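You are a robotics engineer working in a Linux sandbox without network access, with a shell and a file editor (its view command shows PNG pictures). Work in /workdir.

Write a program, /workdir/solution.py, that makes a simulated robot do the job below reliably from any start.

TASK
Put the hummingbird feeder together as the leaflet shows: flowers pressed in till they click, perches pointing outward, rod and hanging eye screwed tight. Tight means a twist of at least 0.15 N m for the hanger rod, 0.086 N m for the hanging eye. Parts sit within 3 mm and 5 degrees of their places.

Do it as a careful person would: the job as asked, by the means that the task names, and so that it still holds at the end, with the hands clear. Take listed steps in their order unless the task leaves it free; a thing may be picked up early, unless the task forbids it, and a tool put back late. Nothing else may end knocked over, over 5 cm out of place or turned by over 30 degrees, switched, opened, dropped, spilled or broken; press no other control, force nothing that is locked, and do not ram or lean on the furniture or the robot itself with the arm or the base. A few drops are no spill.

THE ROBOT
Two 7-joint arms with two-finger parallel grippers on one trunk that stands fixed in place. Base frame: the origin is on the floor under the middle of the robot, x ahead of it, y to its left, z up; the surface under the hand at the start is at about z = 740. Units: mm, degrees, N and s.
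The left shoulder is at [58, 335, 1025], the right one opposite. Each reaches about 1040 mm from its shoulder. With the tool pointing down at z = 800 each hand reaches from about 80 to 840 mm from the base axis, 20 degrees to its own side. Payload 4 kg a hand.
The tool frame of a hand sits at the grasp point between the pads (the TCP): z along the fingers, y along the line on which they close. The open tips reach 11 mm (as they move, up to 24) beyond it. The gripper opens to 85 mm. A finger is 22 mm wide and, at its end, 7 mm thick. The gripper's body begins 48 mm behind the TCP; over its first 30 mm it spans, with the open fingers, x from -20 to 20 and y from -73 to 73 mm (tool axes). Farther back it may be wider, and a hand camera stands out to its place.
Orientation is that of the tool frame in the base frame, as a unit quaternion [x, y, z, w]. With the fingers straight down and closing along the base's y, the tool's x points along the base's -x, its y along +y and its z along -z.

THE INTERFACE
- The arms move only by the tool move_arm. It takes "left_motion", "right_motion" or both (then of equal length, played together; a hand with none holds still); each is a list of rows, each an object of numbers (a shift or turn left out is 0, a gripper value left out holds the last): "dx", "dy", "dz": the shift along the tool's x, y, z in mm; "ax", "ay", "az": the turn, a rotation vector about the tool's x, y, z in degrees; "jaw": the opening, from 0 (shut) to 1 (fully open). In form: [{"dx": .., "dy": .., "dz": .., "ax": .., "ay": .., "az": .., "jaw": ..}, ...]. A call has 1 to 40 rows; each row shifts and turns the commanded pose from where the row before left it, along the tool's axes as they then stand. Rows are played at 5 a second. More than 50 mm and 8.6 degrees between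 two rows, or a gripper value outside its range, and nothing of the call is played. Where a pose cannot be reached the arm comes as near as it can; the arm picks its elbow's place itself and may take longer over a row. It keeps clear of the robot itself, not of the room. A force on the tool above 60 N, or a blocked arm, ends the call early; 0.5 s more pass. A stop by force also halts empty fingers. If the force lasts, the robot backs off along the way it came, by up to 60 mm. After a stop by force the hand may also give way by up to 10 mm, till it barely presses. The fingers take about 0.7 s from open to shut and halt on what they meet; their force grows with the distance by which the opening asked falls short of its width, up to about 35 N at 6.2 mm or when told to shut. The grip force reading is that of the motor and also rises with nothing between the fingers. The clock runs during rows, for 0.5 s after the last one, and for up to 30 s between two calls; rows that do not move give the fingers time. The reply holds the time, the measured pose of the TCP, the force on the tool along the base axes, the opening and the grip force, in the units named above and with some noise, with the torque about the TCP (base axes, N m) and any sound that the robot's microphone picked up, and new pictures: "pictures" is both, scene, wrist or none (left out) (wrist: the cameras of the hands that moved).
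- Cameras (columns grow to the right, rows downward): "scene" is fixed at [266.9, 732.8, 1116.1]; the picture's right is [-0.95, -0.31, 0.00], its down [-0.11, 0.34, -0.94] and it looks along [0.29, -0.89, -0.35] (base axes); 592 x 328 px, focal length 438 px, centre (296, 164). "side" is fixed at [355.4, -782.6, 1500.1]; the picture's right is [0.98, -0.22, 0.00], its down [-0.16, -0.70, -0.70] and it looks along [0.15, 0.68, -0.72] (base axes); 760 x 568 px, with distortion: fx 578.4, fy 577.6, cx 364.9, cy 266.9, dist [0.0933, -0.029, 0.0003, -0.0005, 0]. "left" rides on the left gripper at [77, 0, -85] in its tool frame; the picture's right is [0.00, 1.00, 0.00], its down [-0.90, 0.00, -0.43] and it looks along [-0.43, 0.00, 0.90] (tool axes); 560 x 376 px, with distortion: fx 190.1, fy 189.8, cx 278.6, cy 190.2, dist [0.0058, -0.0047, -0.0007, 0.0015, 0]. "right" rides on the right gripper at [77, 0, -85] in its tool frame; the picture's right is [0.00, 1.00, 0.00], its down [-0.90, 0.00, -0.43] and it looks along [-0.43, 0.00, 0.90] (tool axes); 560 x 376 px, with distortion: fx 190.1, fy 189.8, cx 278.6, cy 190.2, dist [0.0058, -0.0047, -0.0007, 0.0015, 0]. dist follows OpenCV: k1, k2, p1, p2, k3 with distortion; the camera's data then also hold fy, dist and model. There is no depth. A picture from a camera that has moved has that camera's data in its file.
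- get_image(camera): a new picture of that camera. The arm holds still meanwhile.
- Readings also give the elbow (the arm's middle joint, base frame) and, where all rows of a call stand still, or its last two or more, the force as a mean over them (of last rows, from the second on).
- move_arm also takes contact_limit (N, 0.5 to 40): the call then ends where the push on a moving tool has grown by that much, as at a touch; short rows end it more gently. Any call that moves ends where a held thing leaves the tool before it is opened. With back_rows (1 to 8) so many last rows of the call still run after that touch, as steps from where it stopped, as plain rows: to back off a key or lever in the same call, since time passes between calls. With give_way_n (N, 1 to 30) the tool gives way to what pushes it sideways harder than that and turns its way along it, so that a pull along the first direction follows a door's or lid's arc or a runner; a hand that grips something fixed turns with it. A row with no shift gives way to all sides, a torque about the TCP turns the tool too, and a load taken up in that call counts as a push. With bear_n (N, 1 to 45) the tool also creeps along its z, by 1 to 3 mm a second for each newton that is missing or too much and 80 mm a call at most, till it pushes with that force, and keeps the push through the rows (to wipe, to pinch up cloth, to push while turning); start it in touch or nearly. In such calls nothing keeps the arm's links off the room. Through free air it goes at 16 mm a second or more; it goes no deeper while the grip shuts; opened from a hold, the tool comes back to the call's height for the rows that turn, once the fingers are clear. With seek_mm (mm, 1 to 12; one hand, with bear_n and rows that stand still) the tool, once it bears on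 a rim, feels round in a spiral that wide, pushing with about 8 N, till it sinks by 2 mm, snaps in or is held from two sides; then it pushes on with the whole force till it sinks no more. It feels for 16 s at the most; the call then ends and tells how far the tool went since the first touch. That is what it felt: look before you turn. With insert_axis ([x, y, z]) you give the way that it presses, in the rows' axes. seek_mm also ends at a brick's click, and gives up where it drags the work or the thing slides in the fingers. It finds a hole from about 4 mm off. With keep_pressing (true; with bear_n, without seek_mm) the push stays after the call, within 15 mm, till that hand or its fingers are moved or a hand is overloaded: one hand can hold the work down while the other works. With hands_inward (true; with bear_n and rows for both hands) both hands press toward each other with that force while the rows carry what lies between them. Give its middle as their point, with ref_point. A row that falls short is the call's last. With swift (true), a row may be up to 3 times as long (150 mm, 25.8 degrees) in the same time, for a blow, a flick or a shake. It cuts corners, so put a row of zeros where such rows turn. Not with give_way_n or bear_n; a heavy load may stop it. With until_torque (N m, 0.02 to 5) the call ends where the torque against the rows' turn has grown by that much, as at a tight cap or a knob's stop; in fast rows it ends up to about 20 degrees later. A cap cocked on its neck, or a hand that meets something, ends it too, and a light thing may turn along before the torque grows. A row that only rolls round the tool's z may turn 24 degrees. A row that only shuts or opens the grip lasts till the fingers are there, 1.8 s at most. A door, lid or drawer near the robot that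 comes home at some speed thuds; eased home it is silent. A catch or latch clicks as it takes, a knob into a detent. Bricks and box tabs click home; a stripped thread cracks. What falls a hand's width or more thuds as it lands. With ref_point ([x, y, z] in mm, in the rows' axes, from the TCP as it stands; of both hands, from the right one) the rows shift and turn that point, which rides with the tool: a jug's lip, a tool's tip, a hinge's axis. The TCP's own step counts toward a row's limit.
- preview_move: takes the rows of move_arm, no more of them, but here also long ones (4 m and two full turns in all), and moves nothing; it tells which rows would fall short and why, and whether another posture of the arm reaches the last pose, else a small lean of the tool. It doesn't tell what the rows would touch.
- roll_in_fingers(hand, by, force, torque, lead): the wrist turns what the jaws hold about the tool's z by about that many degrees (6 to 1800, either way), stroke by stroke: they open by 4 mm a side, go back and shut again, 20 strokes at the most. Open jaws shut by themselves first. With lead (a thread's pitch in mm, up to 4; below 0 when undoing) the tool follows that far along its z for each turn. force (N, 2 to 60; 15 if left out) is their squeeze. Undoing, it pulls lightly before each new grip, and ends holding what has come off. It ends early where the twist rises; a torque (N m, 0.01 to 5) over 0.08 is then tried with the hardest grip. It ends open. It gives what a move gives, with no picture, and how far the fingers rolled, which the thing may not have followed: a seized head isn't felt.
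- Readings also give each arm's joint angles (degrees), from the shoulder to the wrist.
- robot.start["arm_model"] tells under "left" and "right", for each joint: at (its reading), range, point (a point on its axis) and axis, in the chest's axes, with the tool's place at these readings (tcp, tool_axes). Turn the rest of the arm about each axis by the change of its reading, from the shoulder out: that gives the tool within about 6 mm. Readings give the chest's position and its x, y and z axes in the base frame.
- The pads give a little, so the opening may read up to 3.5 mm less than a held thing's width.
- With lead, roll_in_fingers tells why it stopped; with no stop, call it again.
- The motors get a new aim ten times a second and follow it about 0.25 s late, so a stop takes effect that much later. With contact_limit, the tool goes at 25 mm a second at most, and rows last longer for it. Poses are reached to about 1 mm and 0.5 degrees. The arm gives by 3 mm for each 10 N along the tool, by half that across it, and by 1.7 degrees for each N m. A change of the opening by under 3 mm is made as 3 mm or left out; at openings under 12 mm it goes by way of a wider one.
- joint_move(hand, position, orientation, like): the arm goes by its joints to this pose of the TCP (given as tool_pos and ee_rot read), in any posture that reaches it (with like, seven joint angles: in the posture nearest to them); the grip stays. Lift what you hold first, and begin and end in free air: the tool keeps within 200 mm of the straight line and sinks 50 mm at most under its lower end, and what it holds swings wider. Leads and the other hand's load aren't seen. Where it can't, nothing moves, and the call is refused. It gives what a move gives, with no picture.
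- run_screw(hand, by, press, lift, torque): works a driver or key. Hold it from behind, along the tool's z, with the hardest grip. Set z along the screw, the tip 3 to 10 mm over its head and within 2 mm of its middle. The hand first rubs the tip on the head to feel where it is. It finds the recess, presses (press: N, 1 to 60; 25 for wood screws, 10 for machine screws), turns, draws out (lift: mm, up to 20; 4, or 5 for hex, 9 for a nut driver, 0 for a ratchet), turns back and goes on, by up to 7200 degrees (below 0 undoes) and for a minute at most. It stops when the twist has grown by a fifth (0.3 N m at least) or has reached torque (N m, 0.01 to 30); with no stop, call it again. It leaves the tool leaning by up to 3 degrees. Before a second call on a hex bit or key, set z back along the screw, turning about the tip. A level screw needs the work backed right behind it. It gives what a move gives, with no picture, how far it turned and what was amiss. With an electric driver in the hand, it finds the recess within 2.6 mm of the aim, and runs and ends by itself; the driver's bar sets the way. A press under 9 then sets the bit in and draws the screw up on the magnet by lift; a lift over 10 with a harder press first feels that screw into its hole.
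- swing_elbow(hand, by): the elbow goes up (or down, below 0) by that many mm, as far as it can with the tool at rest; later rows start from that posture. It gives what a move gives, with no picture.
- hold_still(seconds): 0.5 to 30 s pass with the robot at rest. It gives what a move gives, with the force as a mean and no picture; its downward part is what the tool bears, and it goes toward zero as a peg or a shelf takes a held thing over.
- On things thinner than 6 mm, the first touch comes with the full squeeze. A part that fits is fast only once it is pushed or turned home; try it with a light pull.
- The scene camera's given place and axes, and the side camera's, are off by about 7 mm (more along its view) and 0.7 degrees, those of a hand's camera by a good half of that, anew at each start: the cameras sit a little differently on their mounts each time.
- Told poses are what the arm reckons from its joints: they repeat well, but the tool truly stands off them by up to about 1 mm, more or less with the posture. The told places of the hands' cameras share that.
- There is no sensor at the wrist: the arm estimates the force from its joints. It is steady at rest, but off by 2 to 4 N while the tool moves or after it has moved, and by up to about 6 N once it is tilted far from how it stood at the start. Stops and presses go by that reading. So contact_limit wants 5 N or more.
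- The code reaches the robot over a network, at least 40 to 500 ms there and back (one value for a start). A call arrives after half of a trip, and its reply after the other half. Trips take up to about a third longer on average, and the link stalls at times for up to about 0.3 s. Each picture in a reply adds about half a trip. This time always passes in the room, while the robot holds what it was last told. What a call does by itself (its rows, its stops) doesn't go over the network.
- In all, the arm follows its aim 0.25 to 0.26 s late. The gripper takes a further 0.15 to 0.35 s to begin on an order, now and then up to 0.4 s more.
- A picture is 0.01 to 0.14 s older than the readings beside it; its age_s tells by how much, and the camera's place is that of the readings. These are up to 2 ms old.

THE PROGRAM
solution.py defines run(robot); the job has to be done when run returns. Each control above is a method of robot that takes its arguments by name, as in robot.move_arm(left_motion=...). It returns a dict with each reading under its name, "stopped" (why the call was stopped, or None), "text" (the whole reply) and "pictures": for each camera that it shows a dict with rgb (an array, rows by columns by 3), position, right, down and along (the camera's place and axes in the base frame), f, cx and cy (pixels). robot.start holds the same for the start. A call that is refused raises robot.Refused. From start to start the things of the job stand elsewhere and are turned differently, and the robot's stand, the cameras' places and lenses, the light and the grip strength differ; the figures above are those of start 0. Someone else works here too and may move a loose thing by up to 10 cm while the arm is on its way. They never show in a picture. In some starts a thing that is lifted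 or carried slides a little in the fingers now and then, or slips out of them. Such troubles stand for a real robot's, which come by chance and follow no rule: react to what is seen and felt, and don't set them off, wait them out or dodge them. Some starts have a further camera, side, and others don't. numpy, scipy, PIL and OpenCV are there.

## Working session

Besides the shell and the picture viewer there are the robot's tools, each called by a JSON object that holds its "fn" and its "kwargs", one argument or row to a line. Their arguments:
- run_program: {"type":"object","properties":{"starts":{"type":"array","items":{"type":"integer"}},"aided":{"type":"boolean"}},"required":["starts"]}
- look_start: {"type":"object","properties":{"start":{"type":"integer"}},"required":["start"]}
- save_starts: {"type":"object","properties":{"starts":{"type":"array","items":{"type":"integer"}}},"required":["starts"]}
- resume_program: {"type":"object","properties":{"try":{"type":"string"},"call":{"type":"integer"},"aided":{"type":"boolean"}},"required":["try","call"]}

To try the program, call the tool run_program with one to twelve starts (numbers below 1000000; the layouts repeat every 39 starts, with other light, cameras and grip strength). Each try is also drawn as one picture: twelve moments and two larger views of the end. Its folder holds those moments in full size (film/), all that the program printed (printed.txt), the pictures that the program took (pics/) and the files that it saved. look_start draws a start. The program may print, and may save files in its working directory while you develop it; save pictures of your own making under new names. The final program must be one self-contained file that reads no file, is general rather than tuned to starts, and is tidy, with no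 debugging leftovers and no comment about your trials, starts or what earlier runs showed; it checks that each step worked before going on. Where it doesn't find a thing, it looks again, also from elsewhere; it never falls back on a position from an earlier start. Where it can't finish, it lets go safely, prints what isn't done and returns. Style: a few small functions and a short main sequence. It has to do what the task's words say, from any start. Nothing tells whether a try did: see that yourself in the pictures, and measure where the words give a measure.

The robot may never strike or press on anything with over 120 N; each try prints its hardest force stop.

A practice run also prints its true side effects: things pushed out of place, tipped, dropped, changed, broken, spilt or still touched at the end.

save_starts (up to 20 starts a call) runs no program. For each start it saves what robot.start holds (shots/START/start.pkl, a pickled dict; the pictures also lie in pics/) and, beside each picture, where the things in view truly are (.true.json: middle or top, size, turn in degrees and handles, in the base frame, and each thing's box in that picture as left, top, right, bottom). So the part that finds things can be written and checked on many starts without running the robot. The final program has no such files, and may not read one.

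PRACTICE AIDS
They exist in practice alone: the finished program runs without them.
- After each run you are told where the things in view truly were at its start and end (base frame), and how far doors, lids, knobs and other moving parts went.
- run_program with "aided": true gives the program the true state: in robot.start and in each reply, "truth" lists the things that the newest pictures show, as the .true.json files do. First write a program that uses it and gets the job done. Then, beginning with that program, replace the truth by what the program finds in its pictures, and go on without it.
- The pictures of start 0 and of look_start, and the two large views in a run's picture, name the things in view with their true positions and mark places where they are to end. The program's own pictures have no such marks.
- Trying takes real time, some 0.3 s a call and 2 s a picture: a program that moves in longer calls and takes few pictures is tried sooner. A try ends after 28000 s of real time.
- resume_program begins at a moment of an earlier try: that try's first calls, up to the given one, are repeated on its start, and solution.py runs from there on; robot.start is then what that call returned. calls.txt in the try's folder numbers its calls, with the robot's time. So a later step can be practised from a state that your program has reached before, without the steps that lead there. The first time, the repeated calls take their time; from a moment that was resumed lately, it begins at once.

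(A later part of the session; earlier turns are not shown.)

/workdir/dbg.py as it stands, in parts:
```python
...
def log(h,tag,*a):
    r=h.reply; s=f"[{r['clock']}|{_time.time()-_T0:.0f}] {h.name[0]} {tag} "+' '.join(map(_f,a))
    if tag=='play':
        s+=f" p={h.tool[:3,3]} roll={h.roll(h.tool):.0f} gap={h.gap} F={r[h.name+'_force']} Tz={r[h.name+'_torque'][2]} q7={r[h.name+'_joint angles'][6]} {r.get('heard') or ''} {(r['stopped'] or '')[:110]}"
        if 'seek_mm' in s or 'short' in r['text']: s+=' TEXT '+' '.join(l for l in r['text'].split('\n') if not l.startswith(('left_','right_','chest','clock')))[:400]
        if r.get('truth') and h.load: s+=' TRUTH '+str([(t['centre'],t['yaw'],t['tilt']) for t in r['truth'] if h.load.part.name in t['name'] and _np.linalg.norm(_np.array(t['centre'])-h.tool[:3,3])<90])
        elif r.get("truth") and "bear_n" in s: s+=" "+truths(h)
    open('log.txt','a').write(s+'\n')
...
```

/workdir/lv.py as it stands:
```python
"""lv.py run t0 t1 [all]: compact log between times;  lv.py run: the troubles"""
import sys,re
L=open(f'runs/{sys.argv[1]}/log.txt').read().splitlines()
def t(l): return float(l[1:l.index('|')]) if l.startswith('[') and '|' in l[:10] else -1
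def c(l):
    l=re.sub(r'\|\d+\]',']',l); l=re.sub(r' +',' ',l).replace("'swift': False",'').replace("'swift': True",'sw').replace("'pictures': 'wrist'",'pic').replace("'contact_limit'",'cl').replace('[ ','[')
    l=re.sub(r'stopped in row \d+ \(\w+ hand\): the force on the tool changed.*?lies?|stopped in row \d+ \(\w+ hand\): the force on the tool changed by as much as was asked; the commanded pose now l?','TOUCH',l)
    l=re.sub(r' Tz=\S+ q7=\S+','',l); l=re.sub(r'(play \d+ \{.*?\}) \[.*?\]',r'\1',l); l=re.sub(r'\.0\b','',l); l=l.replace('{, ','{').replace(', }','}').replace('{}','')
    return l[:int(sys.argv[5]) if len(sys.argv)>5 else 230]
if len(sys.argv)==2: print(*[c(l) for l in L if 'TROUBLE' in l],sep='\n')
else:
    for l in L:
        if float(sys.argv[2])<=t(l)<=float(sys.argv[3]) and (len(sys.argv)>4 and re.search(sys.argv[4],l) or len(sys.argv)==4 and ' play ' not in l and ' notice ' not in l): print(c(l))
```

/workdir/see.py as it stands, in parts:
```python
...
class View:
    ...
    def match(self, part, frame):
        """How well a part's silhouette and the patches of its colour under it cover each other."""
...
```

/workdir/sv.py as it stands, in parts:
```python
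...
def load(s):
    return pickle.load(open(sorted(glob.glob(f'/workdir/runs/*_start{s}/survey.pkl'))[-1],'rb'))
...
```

```bash
cd /workdir && python lv.py 020_start10; grep -n "" runs/020_start10/log.txt | awk -F'[][|]' '$2>330 && $2<445' | cut -c1-330 | sed 's/  */ /g' | head -70; ls runs/020_start10
```

```text
[73.1] r TROUBLE the fingers missed the bowl
[431.8] l TROUBLE a pose was out of reach
[435.4] l TROUBLE a pose was out of reach
[437] l TROUBLE a pose was out of reach
[438.7] l TROUBLE a pose was out of reach
[438.7] l TROUBLE a pose was out of reach
[440.4] l TROUBLE a pose was out of reach
[442.1] l TROUBLE a pose was out of reach
[443.8] l TROUBLE a pose was out of reach
[445.5] l TROUBLE a pose was out of reach
[447.2] l TROUBLE a pose was out of reach
[448.9] l TROUBLE a pose was out of reach
224:[331.4|751] l play 3 {'contact_limit': 6, 'swift': False} [ 0.39 0.05 0.22 -0.12 0.02 0.13] p=[571.2 85.9 766.3] roll=239 gap=38.4 F=[-1.8, 2.6, 0.1] Tz=-0.01 q7=-57.0 
225:[332.6|752] l play 1 {} [ 0.28 0.24 -0.35 -0.19 -0.02 0.1 ] p=[571.4 85.8 766.8] roll=239 gap=23.6 F=[-0.4, 1.7, 1.1] Tz=-0.09 q7=-57.0 
226:[335.3|756] l play 10 {'swift': False, 'pictures': 'wrist'} [0.13 0.74 0.21 0.09 0.05 0.04] p=[446. 5.9 860.1] roll=236 gap=23.6 F=[-0.6, 1.9, 0.5] Tz=-0.16 q7=-58.4 TRUTH [([434.0, 2.0, 838.0], 100.0, 0)]
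227:[335.3|757] l refit [ 1.05 -0.11 0. 0. 0. -0.02] 0.96 [435.94 2.9 ] 30.84 TRUE cover [435.0, 1.0, 783.0] y31.0 t0 perch [1.0, 1.0, -1.0, 0.0] 
228:[336.7|758] l play 3 {'swift': False} [-0.09 -0.23 -0.29 0.06 0.17 -0.1 ] p=[446.5 7.2 845.6] roll=236 gap=23.6 F=[-3.1, 1.1, -1.2] Tz=0.18 q7=-58.2 TRUTH [([435.0, 3.0, 823.0], 100.0, 0)]
229:[338.6|762] l play 3 {'contact_limit': 6, 'swift': False} [-0.69 0.84 -2.01 0.08 0.05 -0.1 ] p=[446.6 6.1 824.4] roll=236 gap=25.5 F=[-1.0, 0.8, 1.1] Tz=0.02 q7=-58.0 stopped in row 3 (left hand): the force on the tool changed by as much as was asked; the commanded pose now li TRUTH [([435.0, 2.0, 802.0], 100.0, 0)]
230:[338.6|762] l inserted washer 2.10 [0. 0. 0.]
231:[339.6|764] l play 1 {} [-0.07 -0.04 0.11 0. 0. 0. ] p=[446.5 6.1 824.3] roll=236 gap=37.6 F=[-1.1, 1.3, 0.4] Tz=0.0 q7=-58.0 
232:[339.6|764] l plan cost 13.6 left rod[826. 316.3 740. ] y1 t0 s0.90 w7.4 hc0.0 lean 30 roll 232 -> [530. 220. 740.] t0 ground
233:[342.8|768] l play 10 {'swift': True, 'pictures': 'wrist'} [-0.64 -0.34 0.69 0.04 -0.17 0.11] p=[697.1 298.2 915.3] roll=235 gap=19.8 F=[-0.8, 1.4, -0.7] Tz=-0.34 q7=-68.0 
234:[344.3|770] l play 4 {'swift': True, 'pictures': 'wrist'} [-0.02 0.09 0.42 -0.06 -0.21 0.08] p=[752.8 253.2 894.2] roll=238 gap=19.8 F=[-0.8, 0.3, 1.3] Tz=-0.28 q7=-68.7 
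235:[344.3|771] l notice [eye[ 885.7 -639. 751.7] y-117 t90 s0.51; washer[ 811.7 -535.2 752.9] y136 t90 s0.49; washer[ 890.7 -515.9 752.9] y135 t90 s0.50; washer[ 825.5 -668.6 752.9] y145 t90 s0.52; washer[ 725.6 -662.6 752.9] y147 t90 s0.46; washer[ 207. -688.8 752.9] y31 t90 s0.46; eye[659.3 120. 751.7] y61 t90 s0.73;
236:[344.3|771] l plan cost 11.9 left rod[826.4 317.2 740. ] y6 t0 s0.88 w7.4 hc0.0 lean 30 roll 238 -> [530. 220. 740.] t0 ground
237:[347.0|773] l play 8 {'swift': True} [-0.2 -0.14 -0.09 -0.07 0.08 0.05] p=[820. 310.8 900.3] roll=238 gap=19.8 F=[-0.8, 1.0, 0.0] Tz=-0.04 q7=-63.1 
238:[352.0|777] l play 5 {'contact_limit': 6, 'swift': False} [ 0.31 0.23 0.02 -0.07 0.08 0.05] p=[820.6 310.9 800.4] roll=238 gap=19.8 F=[-0.2, 1.9, 0.9] Tz=-0.2 q7=-67.9 
239:[353.2|779] l play 1 {} [ 0.2 0.23 -0.11 -0.02 -0.07 0.09] p=[820.6 310.8 800.5] roll=238 gap=8.0 F=[-0.1, 1.1, 1.8] Tz=-0.21 q7=-67.9 
240:[356.7|783] l play 14 {'swift': False} [-0.04 0.7 0.09 0.14 0.14 -0.39] p=[523.9 214. 810.3] roll=253 gap=8.0 F=[-0.5, 2.5, 1.1] Tz=-0.19 q7=-97.1 TRUTH [([529.0, 219.0, 814.0], -70.0, 0)]
241:[358.1|785] l play 3 {'contact_limit': 6, 'swift': False} [ 0.86 1.11 -1.12 -0.12 0.22 0.02] p=[524.3 213.8 800.3] roll=253 gap=8.0 F=[-0.3, 0.1, 4.3] Tz=-0.1 q7=-97.7 TRUTH [([529.0, 218.0, 805.0], -70.0, 0)]
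242:[359.4|786] l play 1 {} [-0.51 0.71 1. 0.09 -0.3 -0.01] p=[524.2 213.8 798.2] roll=252 gap=20.1 F=[-0.4, 0.0, 0.5] Tz=-0.09 q7=-97.2 TRUTH [([530.0, 218.0, 804.0], -70.0, 0)]
243:[359.4|786] l plan cost 0.4 left rod[530. 220. 740.] y-50 t0 s1.00 w5.4 hc0.0 lean 0 roll 254 -> [436. 3. 806.] t0 seat
244:[361.7|789] l play 8 {'swift': True, 'pictures': 'wrist'} [-0.53 -0.18 0.6 0.06 -0.1 -0. ] p=[449.6 221.1 955.3] roll=256 gap=17.1 F=[-0.1, 2.5, -0.9] Tz=-0.14 q7=-71.7 thud 
245:[363.3|792] l play 4 {'swift': True, 'pictures': 'wrist'} [-0.27 -0.12 0.3 0.06 -0.1 -0. ] p=[510.4 186.3 930.6] roll=258 gap=17.1 F=[-2.1, 1.5, 1.7] Tz=0.0 q7=-73.0 
246:[363.3|793] l notice [eye[ 885.7 -639. 751.7] y-117 t90 s0.51; washer[ 811.7 -535.2 752.9] y136 t90 s0.49; washer[ 890.7 -515.9 752.9] y135 t90 s0.50; washer[ 825.5 -668.6 752.9] y145 t90 s0.52; washer[ 725.6 -662.6 752.9] y147 t90 s0.46; washer[ 207. -688.8 752.9] y31 t90 s0.46; moat[754.2 441.1 740. ] y-2 t0 s1.01;
247:[363.3|793] l plan cost 15.4 left rod[428. 254.5 753.4] y-163 t93 s0.66 w7.4 hc1.3 lean 43 roll 256 -> [570. 220. 740.] t0 ground
248:[366.9|798] l play 6 {'swift': True, 'pictures': 'wrist'} [ 0.99 0.21 0.24 -0.12 -0.22 0.11] p=[455.4 408.6 886.5] roll=247 gap=20.1 F=[-2.1, 1.2, 2.2] Tz=0.34 q7=-33.5 
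249:[368.5|800] l play 4 {'swift': True, 'pictures': 'wrist'} [ 0.16 0.07 0.63 -0.07 0.08 0.11] p=[393.3 371.4 868.5] roll=245 gap=20.1 F=[0.7, 3.9, 2.9] Tz=-0.07 q7=-24.4 
250:[368.5|802] l notice [eye[ 885.7 -639. 751.7] y-117 t90 s0.51; washer[ 811.7 -535.2 752.9] y136 t90 s0.49; washer[ 890.7 -515.9 752.9] y135 t90 s0.50; washer[ 825.5 -668.6 752.9] y145 t90 s0.52; washer[ 725.6 -662.6 752.9] y147 t90 s0.46; washer[ 207. -688.8 752.9] y31 t90 s0.46; moat[754.2 441.1 740. ] y-2 t0 s1.01;
251:[368.5|803] l plan cost 15.4 left rod[427.6 253.8 753.4] y-164 t93 s0.82 w7.4 hc1.3 lean 43 roll 256 -> [550. 220. 740.] t0 ground
252:[371.9|805] l play 6 {'swift': True} [ 0.16 -0.27 0.18 -0.05 0.13 0.08] p=[412. 305.5 796. ] roll=256 gap=20.1 F=[-0.5, 1.5, 1.2] Tz=0.28 q7=-13.0 
253:[374.0|807] l play 3 {'contact_limit': 6, 'swift': False} [ 0.34 0.01 0.04 -0.14 0.08 0.04] p=[412.2 305.8 766.4] roll=256 gap=20.1 F=[0.0, 1.4, 1.2] Tz=0.25 q7=-7.3 
254:[375.4|809] l play 1 {} [ 0.08 0.1 -0.1 -0.1 0.05 0.03] p=[412.3 305.8 766.6] roll=256 gap=8.0 F=[-0.1, 1.5, 1.5] Tz=0.27 q7=-7.3 
255:[381.0|816] l play 24 {'swift': False} [-0.32 0.3 0.08 -0.3 -0.1 -0.03] p=[536.3 211.8 803.2] roll=251 gap=8.0 F=[-0.3, -0.2, 0.5] Tz=-0.21 q7=70.8 TRUTH [([550.0, 220.0, 814.0], -112.0, 0)]
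256:[382.5|818] l play 3 {'contact_limit': 6, 'swift': False} [ 1.76 0.45 -1.32 -0.04 -0.01 -0.07] p=[536.6 211.8 794.2] roll=252 gap=8.0 F=[0.4, 0.7, 4.7] Tz=-0.21 q7=69.8 TRUTH [([550.0, 220.0, 805.0], -112.0, 0)]
257:[384.3|820] l play 1 {} [ 0.13 0.05 0. -0.11 -0.07 -0.02] p=[536.7 211.8 794.3] roll=251 gap=20.5 F=[0.7, 1.0, 1.4] Tz=-0.24 q7=69.8 TRUTH [([550.0, 220.0, 804.0], -112.0, 0)]
258:[384.3|820] l plan cost 0.5 left rod[550. 220. 740.] y120 t0 s1.00 w5.4 hc0.0 lean 0 roll 253 -> [436. 3. 806.] t0 seat
259:[387.5|824] l play 9 {'swift': True, 'pictures': 'wrist'} [ 0.11 -0.08 1.5 0.36 0.07 -0. ] p=[470. 221.6 954.4] roll=256 gap=17.1 F=[-1.9, 1.4, 0.0] Tz=-0.14 q7=100.3 
260:[389.1|826] l play 4 {'swift': True, 'pictures': 'wrist'} [-0.77 0.4 2.1 -0.1 -0.06 -0. ] p=[530.6 185.6 928.8] roll=258 gap=17.1 F=[-1.3, 3.6, 0.4] Tz=-0.21 q7=91.9 
261:[389.1|828] l notice [eye[ 885.7 -639. 751.7] y-117 t90 s0.51; washer[ 811.7 -535.2 752.9] y136 t90 s0.49; washer[ 890.7 -515.9 752.9] y135 t90 s0.50; washer[ 825.5 -668.6 752.9] y145 t90 s0.52; washer[ 725.6 -662.6 752.9] y147 t90 s0.46; washer[ 207. -688.8 752.9] y31 t90 s0.46; moat[754.2 441.1 740. ] y-2 t0 s1.01;
262:[389.1|828] l plan cost 15.5 left rod[546.8 242.6 753.4] y174 t93 s0.69 w7.4 hc1.3 lean 43 roll 245 -> [410. 240. 740.] t0 ground
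263:[392.8|832] l play 6 {'swift': True, 'pictures': 'wrist'} [-0.51 -0.71 -0.95 -0.09 0.23 0.08] p=[491.9 389.1 888.4] roll=234 gap=20.5 F=[-0.9, 1.8, 1.8] Tz=0.35 q7=104.4 
264:[394.3|834] l play 4 {'swift': True, 'pictures': 'wrist'} [ 0.68 -0.14 -0.13 0.01 0.14 -0.31] p=[560.2 364.7 868.7] roll=239 gap=20.5 F=[-0.2, 1.9, 0.8] Tz=0.32 q7=94.5 
265:[394.3|835] l notice [eye[ 885.7 -639. 751.7] y-117 t90 s0.51; washer[ 811.7 -535.2 752.9] y136 t90 s0.49; washer[ 890.7 -515.9 752.9] y135 t90 s0.50; washer[ 825.5 -668.6 752.9] y145 t90 s0.52; washer[ 725.6 -662.6 752.9] y147 t90 s0.46; washer[ 207. -688.8 752.9] y31 t90 s0.46; moat[754.2 441.1 740. ] y-2 t0 s1.01;
266:[394.3|836] l plan cost 15.2 left rod[547.1 242.3 753.4] y174 t93 s0.84 w7.4 hc1.3 lean 43 roll 245 -> [410. 240. 740.] t0 ground
267:[397.9|838] l play 6 {'swift': True} [-0.29 -0.37 0.18 0.04 0.14 -0.28] p=[552.6 295.7 796.3] roll=246 gap=20.5 F=[-3.6, 3.4, 2.6] Tz=0.59 q7=88.4 
268:[400.1|840] l play 3 {'contact_limit': 6, 'swift': False} [-0.19 0.15 -0.83 0.04 0.14 -0.28] p=[553.2 296.4 767.4] roll=246 gap=20.5 F=[-0.6, 3.2, 2.2] Tz=0.34 q7=89.3 
269:[401.5|842] l play 1 {} [-0.07 -0. -0.64 -0.15 -0.32 0.06] p=[553.1 296.5 767.4] roll=245 gap=8.0 F=[-0.3, 1.1, 1.0] Tz=0.26 q7=89.7 
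270:[406.4|849] l play 21 {'swift': False} [ 0.07 -0.81 0.79 -0.16 -0.08 0.04] p=[399. 228.1 803.2] roll=287 gap=8.0 F=[-0.2, 0.0, 0.2] Tz=-0.18 q7=2.0 TRUTH [([411.0, 242.0, 812.0], -143.0, 3)]
271:[407.8|851] l play 3 {'contact_limit': 6, 'swift': False} [ 2.97 0.27 -1.67 -0.23 0.39 -0.05] p=[399.8 227.4 795.5] roll=288 gap=8.0 F=[0.9, 2.2, -0.8] Tz=-0.19 q7=0.6 stopped in row 3 (left hand): the force on the tool changed by as much as was asked; the commanded pose now li TRUTH [([412.0, 242.0, 805.0], -143.0, 2)]
272:[409.1|853] l play 1 {} [ 0.08 0. -0.06 -0. -0. -0. ] p=[399.8 227.4 795.6] roll=288 gap=20.5 F=[0.8, 2.1, -1.0] Tz=-0.19 q7=0.6 TRUTH [([413.0, 243.0, 804.0], -143.0, 0)]
273:[409.1|853] l plan cost 0.5 left rod[410. 240. 740.] y140 t0 s1.00 w5.4 hc0.0 lean 0 roll 285 -> [436. 3. 806.] t0 seat
274:[411.8|856] l play 9 {'swift': True, 'pictures': 'wrist'} [-0.28 0.4 -0.4 0.08 -0.24 0.08] p=[340.4 201. 956.3] roll=295 gap=17.1 F=[0.0, 1.8, -0.5] Tz=-0.12 q7=55.8 
275:[413.4|859] l play 4 {'swift': True, 'pictures': 'wrist'} [ 0.02 0.4 0.6 0.08 -0.08 -0. ] p=[410.4 201.3 930.3] roll=291 gap=17.1 F=[-0.9, 3.8, 0.3] Tz=-0.07 q7=52.0 
276:[413.4|860] l notice [eye[ 885.7 -639. 751.7] y-117 t90 s0.51; washer[ 811.7 -535.2 752.9] y136 t90 s0.49; washer[ 890.7 -515.9 752.9] y135 t90 s0.50; washer[ 825.5 -668.6 752.9] y145 t90 s0.52; washer[ 725.6 -662.6 752.9] y147 t90 s0.46; washer[ 207. -688.8 752.9] y31 t90 s0.46; moat[754.2 441.1 740. ] y-2 t0 s1.01;
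277:[413.4|860] l plan cost 1.0 left rod[413.3 244.7 740. ] y140 t0 s0.87 w5.4 hc0.0 lean 0 roll 295 -> [436. 3. 806.] t0 seat
278:[415.8|862] l play 5 {'swift': True} [ 0. -0.93 -0.72 -0.01 0.16 0.05] p=[412.4 244.5 898.8] roll=295 gap=17.1 F=[-1.0, 1.2, -0.6] Tz=0.07 q7=47.0 
279:[418.4|864] l play 3 {'contact_limit': 6, 'swift': False} [ 0.23 -0.49 -0.02 -0.01 0.16 0.05] p=[412.8 244.8 857.6] roll=295 gap=17.1 F=[-1.6, 1.4, 2.1] Tz=-0.11 q7=42.8 
280:[419.7|866] l play 1 {} [ 0.16 -0.34 -0.11 -0.01 0.11 0.04] p=[412.8 244.8 857.7] roll=295 gap=5.7 F=[-1.5, 1.5, 2.0] Tz=-0.11 q7=42.8 
281:[422.8|871] l play 12 {'swift': False, 'pictures': 'wrist'} [ 0.18 0.56 0. -0.01 -0.32 -0.24] p=[436.6 3.1 951.6] roll=292 gap=5.7 F=[-2.5, 2.9, -0.8] Tz=0.18 q7=46.9 TRUTH [([436.0, 1.0, 899.0], -172.0, 0)]
282:[422.8|871] l refit [-0.2 0.27 0. 0. 0. 0.05] 1.00 [435.63 3.03] 30.89 TRUE cover [435.0, 1.0, 783.0] y31.0 t0 perch [1.0, 1.0, -1.0, 0.0] rod[436.0, 1.0, 899.0]y-172.0
283:[424.2|873] l play 3 {'swift': False} [ 0.61 0.95 -0.4 0.04 -0. 0.06] p=[436.8 3.5 937. ] roll=292 gap=5.7 F=[-1.3, 2.9, 0.2] Tz=-0.09 q7=46.4 TRUTH [([436.0, 2.0, 884.0], -173.0, 0)]
284:[425.6|875] l play 3 {'contact_limit': 6, 'swift': False} [-0.68 -0.07 -8.1 0.04 -0. 0.06] p=[435.4 2.6 929.7] roll=292 gap=5.7 F=[-3.2, 0.8, 1.3] Tz=0.05 q7=45.8 stopped in row 2 (left hand): the force on the tool changed by as much as was asked; the commanded pose now li TRUTH [([435.0, 1.0, 876.0], -173.0, 0)]
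285:[425.6|875] l inserted rod 8.10 [0. 0. 0.]
286:[431.8|887] l play 40 {'bear_n': 8} [ 1.03 -0.12 3.1 0.41 0.34 -63.73] p=[434.5 2.1 926.6] roll=128 gap=5.7 F=[0.8, -0.7, 2.4] Tz=-0.17 q7=176.6 TEXT left hand out of reach, approached as far as the arm can: row 28 (row 28: joint 6, 7 at its end (1 is at the shoulder); short by 0.0 mm and 4.0 degrees) left joint
287:[431.8|887] l TROUBLE a pose was out of reach
288:[433.7|890] l play 1 {} [ 0.1 -0.01 -0.42 0.08 -0.08 0. ] p=[434.5 2. 926.3] roll=128 gap=17.9 F=[-2.0, 2.3, 0.7] Tz=-0.12 q7=176.5 
289:[435.4|892] l play 10 {'swift': True, 'pictures': 'wrist'} [ 51.43 1.43 -6.3 0.41 -0.11 -50.47] p=[432.5 2.4 946.3] roll=129 gap=85.1 F=[-1.7, 2.9, 0.9] Tz=-0.18 q7=175.2 TEXT left hand out of reach, approached as far as the arm can: row 1 (row 1: joint 6, 7 at its end (1 is at the shoulder); short by 31.0 mm and 
290:[435.4|892] l TROUBLE a pose was out of reach
291:[436.2|893] l play 1 {} [ 0. -0. 0. -0. -0. -0.] p=[432.5 2.4 946.3] roll=129 gap=85.1 F=[-1.6, 2.9, 0.8] Tz=-0.17 q7=175.2 
292:[437.0|895] l play 6 {'swift': True, 'pictures': 'wrist'} [ 50.02 0.64 -6.3 0.41 -0.11 -49.47] p=[432.1 2.9 946.3] roll=128 gap=85.1 F=[-1.8, 3.3, -0.8] Tz=-0.08 q7=175.6 TEXT left hand out of reach, approached as far as the arm can: row 1 (row 1: joint 6, 7 at its end (1 is at the shoulder); short by 13.0 mm and 
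293:[437.0|895] l TROUBLE a pose was out of reach
calls.txt
film
film.png
log.txt
pics
printed.txt
solution.py
```

```bash
cd /workdir && sed -n '286p;289p' runs/020_start10/log.txt; python - <<'E'
import pickle,glob
f=sorted(glob.glob('shots/*/start.pkl'))[0]
s=pickle.load(open(f,'rb'))
import pprint; pprint.pprint(s['arm_model'],width=200,compact=True); print([k for k in s]); print(s['text'][:1500])
E
head -3 runs/020_start10/calls.txt | cut -c1-300
```

```text
[431.8|887] l play 40 {'bear_n': 8} [  1.03  -0.12   3.1    0.41   0.34 -63.73] p=[434.5   2.1 926.6] roll=128 gap=5.7 F=[0.8, -0.7, 2.4] Tz=-0.17 q7=176.6   TEXT left hand out of reach, approached as far as the arm can: row 28 (row 28: joint 6, 7 at its end (1 is at the shoulder); short by 0.0 mm and 4.0 degrees) left joints allow a turn about the tool's z of: [0.0, -360.0] TRUE cover [435.0, 3.0, 784.0] y31.0 t1 perch [1.0, 0.0, -1.0, 0.0] rod[435.0, 4.0, 877.0]y46.0
[435.4|892] l play 10 {'swift': True, 'pictures': 'wrist'} [ 51.43   1.43  -6.3    0.41  -0.11 -50.47] p=[432.5   2.4 946.3] roll=129 gap=85.1 F=[-1.7, 2.9, 0.9] Tz=-0.18 q7=175.2   TEXT left hand out of reach, approached as far as the arm can: row 1 (row 1: joint 6, 7 at its end (1 is at the shoulder); short by 31.0 mm and 0.0 degrees) left joints allow a turn about the tool's z of: [0.0, -360.0]
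{'left': {'at': [-16.83, 30.64, -51.38, 84.91, 24.15, 76.09, 143.49],
          'axis': [[0.0, 0.0, -1.0], [-0.2895, 0.9572, 0.0], [0.4878, 0.1475, 0.8604], [0.4627, 0.7921, -0.3981], [0.7806, -0.5769, -0.2405], [0.5941, 0.8044, -0.0011], [-0.0007, -0.0008, -1.0]],
          'point': [[60.0, 330.0, -128.4], [58.4, 335.1, 0.0], [159.2, 372.3, 181.0], [258.9, 398.3, 364.6], [418.6, 273.0, 317.0], [501.2, 211.7, 291.5], [501.0, 211.5, 124.0]],
          'range': [[-175.0, 175.0], [-126.0, 126.0], [-175.0, 175.0], [2.0, 145.0], [-175.0, 175.0], [-117.0, 117.0], [-175.0, 175.0]],
          'slides': [False, False, False, False, False, False, False],
          'tcp': [500.9, 211.3, -18.0],
          'tool_axes': [[-1.0, -0.001, 0.0007], [-0.001, 1.0, -0.0008], [-0.0007, -0.0008, -1.0]]},
 'right': {'at': [-29.25, 17.88, -64.77, 90.0, 16.35, 82.29, 143.46],
           'axis': [[0.0, 0.0, 1.0], [0.4887, 0.8725, 0.0], [-0.2679, 0.1501, -0.9517], [-0.5429, 0.7925, 0.2778], [-0.796, -0.5911, 0.1308], [-0.5963, 0.8027, -0.0013], [-0.0035, -0.0009, 1.0]],
           'point': [[60.0, -330.0, -128.4], [57.4, -334.7, 0.0], [110.6, -371.8, 200.2], [163.5, -398.3, 402.2], [326.0, -270.1, 376.7], [410.2, -207.3, 362.9], [410.7, -207.0, 195.4]],
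           'range': [[-175.0, 175.0], [-126.0, 126.0], [-175.0, 175.0], [2.0, 145.0], [-175.0, 175.0], [-117.0, 117.0], [-175.0, 175.0]],
           'slides': [False, False, False, False, False, False, False],
           'tcp': [411.2, -206.9, 53.4],
           'tool_axes': [[-1.0, -0.0011, -0.0035], [-0.0011, 1.0, 0.0009], [0.0035, 0.0009, -1.0]]}}
['stopped', 'text', 'clock', 'left_tool_pos', 'left_ee_rot', 'left_force', 'left_torque', 'left_finger_gap', 'left_grip_force', 'left_joint angles', 'left_elbow', 'right_tool_pos', 'right_ee_rot', 'right_force', 'right_torque', 'right_finger_gap', 'right_grip_force', 'right_joint angles', 'right_elbow', 'chest position', 'chest axes', 'pictures', 'arm_model']
clock: 0.0
left_tool_pos: [501.0, 211.4, 1006.7]
left_ee_rot: [-0.001, 1.0, 0.0, 0.0]
left_force: [0.0, 0.0, 0.0]
left_torque: [0.0, 0.0, 0.0]
left_finger_gap: 85.1
left_grip_force: 0.0
left_joint angles: [-16.8, 30.6, -51.4, 84.9, 24.2, 76.1, 143.5]
left_elbow: [259.2, 398.0, 1389.0]
right_tool_pos: [411.2, -206.8, 1078.2]
right_ee_rot: [-0.001, 1.0, 0.001, 0.002]
right_force: [0.0, 0.0, 0.0]
right_torque: [0.0, 0.0, 0.0]
right_finger_gap: 85.1
right_grip_force: 0.1
right_joint angles: [-29.3, 17.9, -64.8, 90.0, 16.3, 82.3, 143.5]
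right_elbow: [164.1, -398.1, 1426.9]
chest position: [-0.1, 0.2, 1024.7]
chest axes: [[1.0, 0.0, 0.0], [0.0, 1.0, 0.0], [0.0, 0.0, 1.0]]
1 2.2 s move_arm
2 3.6 s move_arm
3 6.0 s move_arm
```

```bash
cd /workdir && python - <<'E'
import re,glob,numpy as np
for f in sorted(glob.glob('runs/020_*/log.txt')):
    out={'l':[],'r':[]}
    for l in open(f):
        m=re.match(r'\[([\d.]+)\|\d+\] (\w) play .* roll=(-?\d+) .* q7=(\S+)',l)
        if m: out[m[2]].append((float(m[1]),float(m[4])-(180-int(m[3]))))
    for h in 'lr':
        a=np.array(out[h]); 
        print(f[5:16],h,' '.join(f'{t:.0f}:{o:.0f}' for t,o in a[::max(1,len(a)//22)]), 'max',a[abs(a[:,1]).argmax()])
E
python lv.py 020_start12; python lv.py 020_start12 815 900 . 260
```

```text
020_start10 l 4:-22 14:11 102:-19 112:-16 120:-28 132:-20 139:-31 146:-31 302:-10 313:-9 319:-10 327:-0 335:-2 343:-13 353:-10 362:4 372:63 382:142 393:158 402:155 412:171 420:158 432:125 437:124 440:123 444:123 447:123 452:103 max [387.5 176.3]
020_start10 r 2:-20 27:51 66:-19 74:-25 83:3 93:-0 153:10 163:7 171:3 178:3 187:5 194:0 201:0 210:2 217:6 223:6 231:2 242:-4 247:-5 254:12 264:-3 269:-4 276:3 287:12 292:12 max [26.9 51. ]
020_start11 l 4:-23 89:-26 129:-21 376:-25 409:-24 452:-22 498:-2 542:6 587:10 631:4 676:4 720:8 765:8 810:6 855:9 898:36 942:32 976:20 1014:-32 1058:28 1106:5 1146:6 1186:-3 max [13.1 46.4]
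020_start11 r 2:-14 32:47 153:-20 162:-20 172:-44 180:-43 191:-22 200:-38 208:-36 218:-12 228:-41 235:-40 246:23 261:-28 267:-31 277:27 289:3 295:3 312:8 324:27 330:31 343:18 359:12 1221:3 1229:20 max [31.8 47.4]
020_start12 l 4:-13 103:-10 362:-24 386:-19 430:2 463:40 504:43 541:8 574:46 615:45 652:12 688:43 720:25 799:-17 829:-14 877:-4 947:6 984:28 1021:24 1058:25 1094:23 1127:22 1160:2 max [938.4  89.2]
020_start12 r 2:-0 37:-6 82:-20 126:4 139:-6 152:-3 168:-7 180:-1 195:-2 205:-2 222:-4 233:-4 249:-11 261:-8 276:15 286:14 300:40 314:-4 327:-3 339:-8 757:41 887:40 913:4 max [889.6  58.7]
020_start13 l 4:-15 18:-6 97:-22 110:-25 122:-24 132:-2 362:-9 375:24 394:6 406:60 425:57 444:57 462:57 478:10 496:10 515:10 526:57 545:57 563:56 582:56 597:9 616:9 630:38 641:57 655:27 882:23 max [404.4  60.5]
020_start13 r 2:-15 70:-22 138:-18 156:-25 178:-13 197:-4 214:-17 237:-26 254:-42 271:5 289:1 322:-8 338:-35 664:53 690:120 711:39 740:-24 766:-5 789:-27 816:-10 842:-25 867:33 903:14 925:-9 max [684.  129.7]
020_start14 l 4:-15 320:-14 339:-3 357:-9 383:29 407:29 436:1 462:32 485:33 515:-4 537:-0 563:37 586:37 610:26 631:22 654:12 682:-22 704:35 731:8 756:26 782:0 804:32 826:21 842:3 max [637.4  52.7]
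020_start14 r 2:-37 32:-8 77:-35 88:-19 99:-34 118:-35 127:-37 140:-43 150:-37 162:-25 173:-30 184:-7 195:-23 207:-1 220:0 230:14 244:-18 254:-10 266:-10 281:-19 289:-20 304:-32 312:-27 max [27.2 47.4]
020_start15 l 4:-13 90:-16 109:-23 126:-34 346:2 369:35 399:-5 426:32 448:32 478:-6 501:-8 528:30 551:27 580:-8 600:10 622:-25 643:-10 669:-23 691:37 718:13 743:32 770:5 792:30 830:37 848:-9 max [11.3 49.2]
020_start15 r 2:-37 30:10 71:-23 82:-8 142:-29 152:-23 161:-11 174:-20 182:-20 193:-7 204:-19 215:15 229:-2 235:-2 245:11 254:-2 264:19 276:15 283:13 293:10 303:8 314:-9 323:-12 818:-20 max [27.1 47.3]
020_start17 l 4:-17 87:-25 106:-29 123:-36 141:-10 220:4 233:14 321:13 338:1 353:6 371:14 392:31 414:52 443:5 470:45 492:46 522:2 544:2 570:44 593:41 622:0 642:18 664:29 max [412.8  51.6]
020_start17 r 2:-18 64:-18 78:-27 164:-24 174:-25 191:-22 204:-2 257:-30 268:-6 281:-11 294:1 306:-16 674:35 690:31 714:26 733:-34 753:-34 769:-37 792:-18 812:-8 829:-15 848:-1 860:24 max [26.7 51.1]
020_start4/ l 4:-20 85:-14 98:-28 332:-16 356:-26 376:-3 397:-1 417:0 437:8 458:7 478:3 498:4 518:7 538:12 559:11 579:10 599:13 619:9 640:10 660:10 680:13 696:29 712:28 max [10.9 47.7]
020_start4/ r 2:-31 72:-20 119:-20 139:-20 158:-25 178:-23 198:-16 217:-43 234:8 251:2 273:-0 297:-44 313:-23 735:-15 761:-57 789:-10 813:-39 840:-11 870:-8 897:-25 922:45 946:11 967:26 max [761.1 -56.8]
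[844.8] l TROUBLE stopped in row 21 (left hand): the force on the tool passed its limit at 60 N (the readings are from after the stop); the commanded pose is now the measured one
[895.3] r TROUBLE found no way to take the eye
[819] l play 10 {sw} p=[510.9 -40.1 811.2] roll=232 gap=39.6 F=[0.3, -1.7, -0.3] 
[821.3] l play 3 {cl: 6} p=[511. -40.8 782.7] roll=232 gap=39.6 F=[0, -1.6, -2.3] 
[822.8] l play 1  p=[510.9 -40.8 782.8] roll=232 gap=27.4 F=[0.6, -1.4, -1.7] 
[826.2] l play 13  p=[580.4 151. 820.7] roll=233 gap=26.6 F=[-1.4, -4.9, 39.3] TRUTH [([586, 155, 803], 119, 36)]
[827.6] l play 3 {cl: 6} p=[582. 153.7 817.9] roll=233 gap=27.4 F=[2.3, 2.1, -0.8] TOUCHi TRUTH [([588, 158, 802], 116, 51)]
[829] l play 1  p=[581.9 152.2 816.5] roll=233 gap=39.6 F=[1.9, 2.1, -0.6] TRUTH []
[829] l plan cost 1.1 left eye[580. 160. 740.] y120 t0 s1.00 w4.2 hc0 lean 0 roll 319 -> [509. 78. 926.] t0 seat
[832] l play 10 {sw, pic} p=[538.1 91.1 870.9] roll=327 gap=16.6 F=[-0.4, -1.4, -0.9] 
[833.9] l play 4 {sw, pic} p=[598.7 126.4 845. ] roll=321 gap=16.6 F=[-0.5, 0.4, -2.1] 
[833.9] l notice [eye[454.5 239.1 751.7] y121 t90 s0.55; perch[542.2 -16.7 774. ] y-70 t3 s0.57; perch[654.9 233.2 778.9] y-9 t0 s0.73; flower[614.5 239. 781.5] y11 t3 s0.72; eye[737.3 118.2 751.7] y-170 t90 s0.78] [leaflet[805.7 12.2 740. ] y6 t0 s1.00; rack[
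[833.9] l plan cost 19.3 left eye[737.3 118.2 751.7] y-170 t90 s0.78 w28 hc1.3 lean 45 roll 97 -> [520. 120. 740.] t0 ground
[844.8] l play 21 {sw, pic} p=[659.1 232.9 898.9] roll=91 gap=40.7 F=[0.3, -0.6, 8.5] stopped in row 21 (left hand): the force on the tool passed its limit at 60 N (the readings are from after the
[844.8] l TROUBLE stopped in row 21 (left hand): the force on the tool passed its limit at 60 N (the readings are from after the stop); the commanded pose is now the measured one
[846.4] l play 1  p=[659.3 233. 899.6] roll=91 gap=52.9 F=[0.1, 1.7, 6.3] 
[848.9] l play 7 {sw, pic} p=[701. 257.3 937.1] roll=38 gap=85.1 F=[1.6, 0, -0.2] 
[851.9] l play 9 {sw, pic} p=[626.2 270.9 940.1] roll=138 gap=85.1 F=[2.7, 0.3, -0.2] 
[851.9] l find feeder cover[1221.1 -26.9 768.5] y68 t0 s0.60 cover[1273.5 1.9 769. ] y-3 t0 s1.00
[851.9] l notice [eye[454.5 239.1 751.7] y121 t90 s0.55; perch[542.2 -16.7 774. ] y-70 t3 s0.57; perch[636.2 210.8 791.3] y-27 t166 s0.58; perch[595.9 332.4 772.4] y64 t2 s0.54; perch[489.7 164.3 740. ] y-115 t0 s0.66; flower[601. 229.3 779.4] y4 t10 s0.67; ey
[851.9] l plan None
[862.5] l play 9 {sw, pic} p=[399.5 120.4 919.1] roll=50 gap=85.1 F=[1.6, 0.9, -0.2] 
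[865.1] l play 8 {sw, pic} p=[400.3 120.5 918.9] roll=145 gap=85.1 F=[-0.2, 0, -0.2] 
[868] l play 8 {sw, pic} p=[400.1 120.7 920. ] roll=240 gap=85.1 F=[-0.3, -0.8, -0.4] 
[870.9] l play 8 {sw, pic} p=[399.8 120.7 920.3] roll=335 gap=85.1 F=[-0.7, -0.8, -0.7] 
[874.1] l play 11 {sw, pic} p=[600.3 400.7 929.7] roll=200 gap=85.1 F=[0.1, -2.2, -1.1] 
[876.6] l play 6 {sw, pic} p=[380.1 480.3 989. ] roll=140 gap=85.1 F=[1.2, -1.1, -1.7] 
[878.3] l play 3 {sw} p=[380.5 480.2 990.3] roll=140 gap=85.1 F=[1.1, -0.3, -2.1] 
[881.2] r play 10 {sw, pic} p=[399.4 -119.3 920.7] roll=50 gap=85.1 F=[0.2, 2.6, 0.1] 
[883.8] r play 8 {sw, pic} p=[399.2 -119.6 920.5] roll=145 gap=85.1 F=[-0.6, 2.6, -0.5] 
[886.7] r play 8 {sw, pic} p=[399.7 -119.5 920.6] roll=240 gap=85.1 F=[0.9, 2.3, -1.3] 
[889.6] r play 8 {sw, pic} p=[399.6 -119.5 921.2] roll=335 gap=85.1 F=[0.6, 2.8, -1.6] 
[892.9] r play 11 {sw, pic} p=[600.1 -400.5 930.6] roll=200 gap=85.1 F=[-1.7, 1.7, -1] 
[895.3] r play 6 {sw, pic} p=[379.4 -478.9 989.8] roll=140 gap=85.1 F=[0.5, 1.8, 0.3] 
[895.3] r find feeder cover[557.6 251.3 768.5] y63 t0 s0.64 cover[1221.1 -26.9 769. ] y-22 t0 s1.00
[895.3] r notice [eye[737.7 118.1 751.7] y-168 t90 s0.77; eye[1053.9 382.2 751.7] y-71 t90 s0.45] [leaflet[805.7 12.2 740. ] y6 t0 s1.00; rack[495.8 -280.4 740. ] y90 t0 s0.91]
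[895.3] r plan None
[895.3] r TROUBLE found no way to take the eye
```

```bash
cd /workdir && python lv.py 020_start12 715 820 'plan|refit|insert|find|rod|TROUBLE|notice' 300 | tail -32;  python lv.py 020_start12 820 1300 'refit|insert|find|swings' 200
```

```text
[722.4] l notice [] [leaflet[805.7 12.2 740. ] y6 t0 s1.00; rack[495.8 -280.4 740. ] y90 t0 s0.91]
[722.4] l plan None
[762.8] r find feeder cover[1273.5 1.9 768.5] y87 t0 s0.76 cover[509.3 78.1 769. ] y2 t0 s1.00
[762.8] r notice [perch[505.8 165.1 779.4] y94 t2 s0.63; perch[595.7 81.2 779.6] y4 t1 s0.60; eye[394.5 53.9 751.7] y5 t90 s0.52] [leaflet[805.7 12.2 740. ] y6 t0 s1.00; rack[495.8 -280.4 740. ] y90 t0 s0.91]
[762.8] r plan cost 17.7 left eye[394.5 53.9 751.7] y5 t90 s0.52 w28 hc1.3 lean 35 roll 150 -> [540. 340. 740.] t0 ground
[789] l notice [eye[392.6 54.3 751.7] y8 t90 s0.78; eye[454.5 239.1 751.7] y121 t90 s0.55] [leaflet[805.7 12.2 740. ] y6 t0 s1.00; rack[495.8 -280.4 740. ] y90 t0 s0.91]
[789] l plan cost 14.7 left eye[392.6 54.3 751.7] y8 t90 s0.78 w28 hc1.3 lean 35 roll 152 -> [520. -40. 740.] t0 ground
[808.6] l plan cost 0.8 left eye[520. -40. 740.] y100 t0 s1.00 w4.2 hc0 lean 0 roll 319 -> [509. 78. 926.] t0 seat
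[813.6] l notice [eye[454.5 239.1 751.7] y121 t90 s0.55; perch[542.2 -16.7 774. ] y-70 t3 s0.57; eye[519.1 -39.1 740. ] y100 t0 s0.91; flower[475.7 80.8 752.7] y20 t90 s0.60] [leaflet[805.7 12.2 740. ] y6 t0 s1.00; rack[495.8 -280.4 740. ] y90 t0 s0.91]
[813.6] l plan cost 16.4 left eye[519.1 -39.1 740. ] y100 t0 s0.91 w28 hc3.9 lean 5 roll 232 -> [580. 160. 740.] t0 ground
[851.9] l find feeder cover[1221.1 -26.9 768.5] y68 t0 s0.60 cover[1273.5 1.9 769. ] y-3 t0 s1.00
[895.3] r find feeder cover[557.6 251.3 768.5] y63 t0 s0.64 cover[1221.1 -26.9 769. ] y-22 t0 s1.00
[912.9] r find feeder cover[557.6 251.3 769. ] y-27 t0 s0.00 cover[557.6 251.3 769. ] y-27 t0 s1.00
[961] l refit [0.28 0.65 0. 0. 0. 2.11] 1.00 [558.15 251.8 ] -25.27 TRUE cover [559, 251, 783] y64 t0 perch [0, 0, 1, 0] rod[559, 251, 870]y-66 eye[557, 251, 974]y-77
[964.4] l inserted eye 4.80 [0. 0. 0.]
[980.8] l refit [-1.18 1.07 0. 0. 0. -1.65] 1.00 [557.93 251.89] -25.92 TRUE cover [559, 252, 783] y64 t0 perch [0, 0, 0, 0] rod[559, 251, 870]y-66 eye[559, 251, 949]y57
[997.4] l refit [-1.14 0.45 0. 0. 0. -2.8 ] 1.00 [557.59 252.19] -25.72 TRUE cover [558, 252, 783] y64 t0 perch [0, 0, 0, 0] rod[559, 251, 870]y-66 eye[558, 252, 949]y-76
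[1017.3] l refit [-1.07 0.98 0. 0. 0. -2.23] 0.99 [557.72 252.13] -25.95 TRUE cover [559, 252, 783] y64 t0 perch [-1, 0, 0, 0] rod[559, 252, 870]y-66 eye[558, 251, 948]y56
[1034.2] l refit [-0.92 -0.31 0. 0. 0. 3. ] 1.00 [557.64 252.64] -25.95 TRUE cover [559, 252, 783] y64 t0 perch [-1, -1, 0, 0] rod[559, 252, 870]y-66 eye[559, 252, 948]y-76
[1054.3] l refit [-0.62 1.73 0. 0. 0. -2.22] 0.99 [558.13 252.85] -26.17 TRUE cover [558, 253, 783] y64 t0 perch [-1, -1, 0, 0] rod[559, 252, 870]y-66 eye[558, 252, 947]y56
[1070.8] l refit [-1.77 0.22 0. 0. 0. 3.19] 1.00 [557.6 253.11] -25.98 TRUE cover [559, 253, 783] y64 t0 perch [-1, -1, 0, 0] rod[559, 252, 870]y-66 eye[559, 253, 947]y-76
[1090.7] l refit [-0.8 0.67 0. 0. 0. 1.9 ] 0.99 [558.49 253.47] -34.08 TRUE cover [559, 253, 783] y56 t0 perch [4, 5, 5, 5] rod[559, 254, 870]y105 eye[559, 253, 947]y57
[1107.5] l refit [0.03 -1.45 0. 0. 0. -1.43] 1.00 [558.11 253.23] -72.51 TRUE cover [559, 253, 783] y18 t0 perch [5, 6, 7, 7] rod[560, 253, 870]y-24 eye[559, 253, 947]y-75
[1111.2] l refit [0.14 0.42 0. 0. 0. -0.07] 1.00 [558.55 253.22] -72.58 TRUE cover [559, 253, 783] y18 t0 perch [5, 6, 7, 7] rod[560, 253, 870]y-24 eye[559, 253, 947]y-75
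[1115.3] l refit [0.57 -0.26 0. 0. 0. 0.07] 1.00 [558.47 252.6 ] -72.51 TRUE cover [559, 253, 783] y18 t0 perch [5, 6, 7, 7] rod[560, 253, 870]y-24 eye[559, 253, 947]y-75
[1115.3] l swings [0.95; 5.98] [0.86; 6.97] [0.97; 7.16] [0.85; 6.34]
[1119.3] l refit [-0.63 0.16 0. 0. 0. -0.18] 0.98 [558.43 253.24] -72.69 TRUE cover [559, 253, 783] y18 t0 perch [5, 6, 7, 7] rod[560, 253, 870]y-24 eye[559, 253, 947]y-75
[1131.2] l refit [0.26 -0.01 0. 0. 0. 0.94] 1.00 [558.5 252.99] -71.75 TRUE cover [559, 253, 783] y18 t0 perch [-1, 6, 6, 7] rod[560, 253, 870]y-24 eye[559, 253, 947]y-75
[1145.2] l refit [-0.11 -0.51 0. 0. 0. 0.16] 1.00 [557.99 252.94] -71.60 TRUE cover [559, 253, 783] y18 t0 perch [-1, 0, 7, 7] rod[559, 253, 870]y-23 eye[559, 253, 947]y-75
[1157.2] l refit [0.31 0.37 0. 0. 0. 0.09] 0.98 [558.43 252.76] -71.50 TRUE cover [559, 253, 783] y18 t0 perch [-1, 0, 7, 0] rod[559, 253, 870]y-23 eye[559, 253, 947]y-75
[1167.3] l refit [0.14 0.02 0. 0. 0. -0.08] 1.00 [558.5 252.63] -71.58 TRUE cover [559, 253, 783] y18 t0 perch [-1, 0, 0, 0] rod[559, 253, 870]y-23 eye[559, 253, 947]y-75
[1171.7] l refit [-0.7 -0.41 0. 0. 0. -0.21] 1.00 [557.89 253.17] -71.79 TRUE cover [559, 253, 783] y18 t0 perch [-1, 0, 0, 0] rod[559, 253, 870]y-23 eye[559, 253, 947]y-75
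[1171.7] l swings [0.93; -0.92] [0.85; 0.12] [0.93; -0.70] [0.93; -1.13]
```

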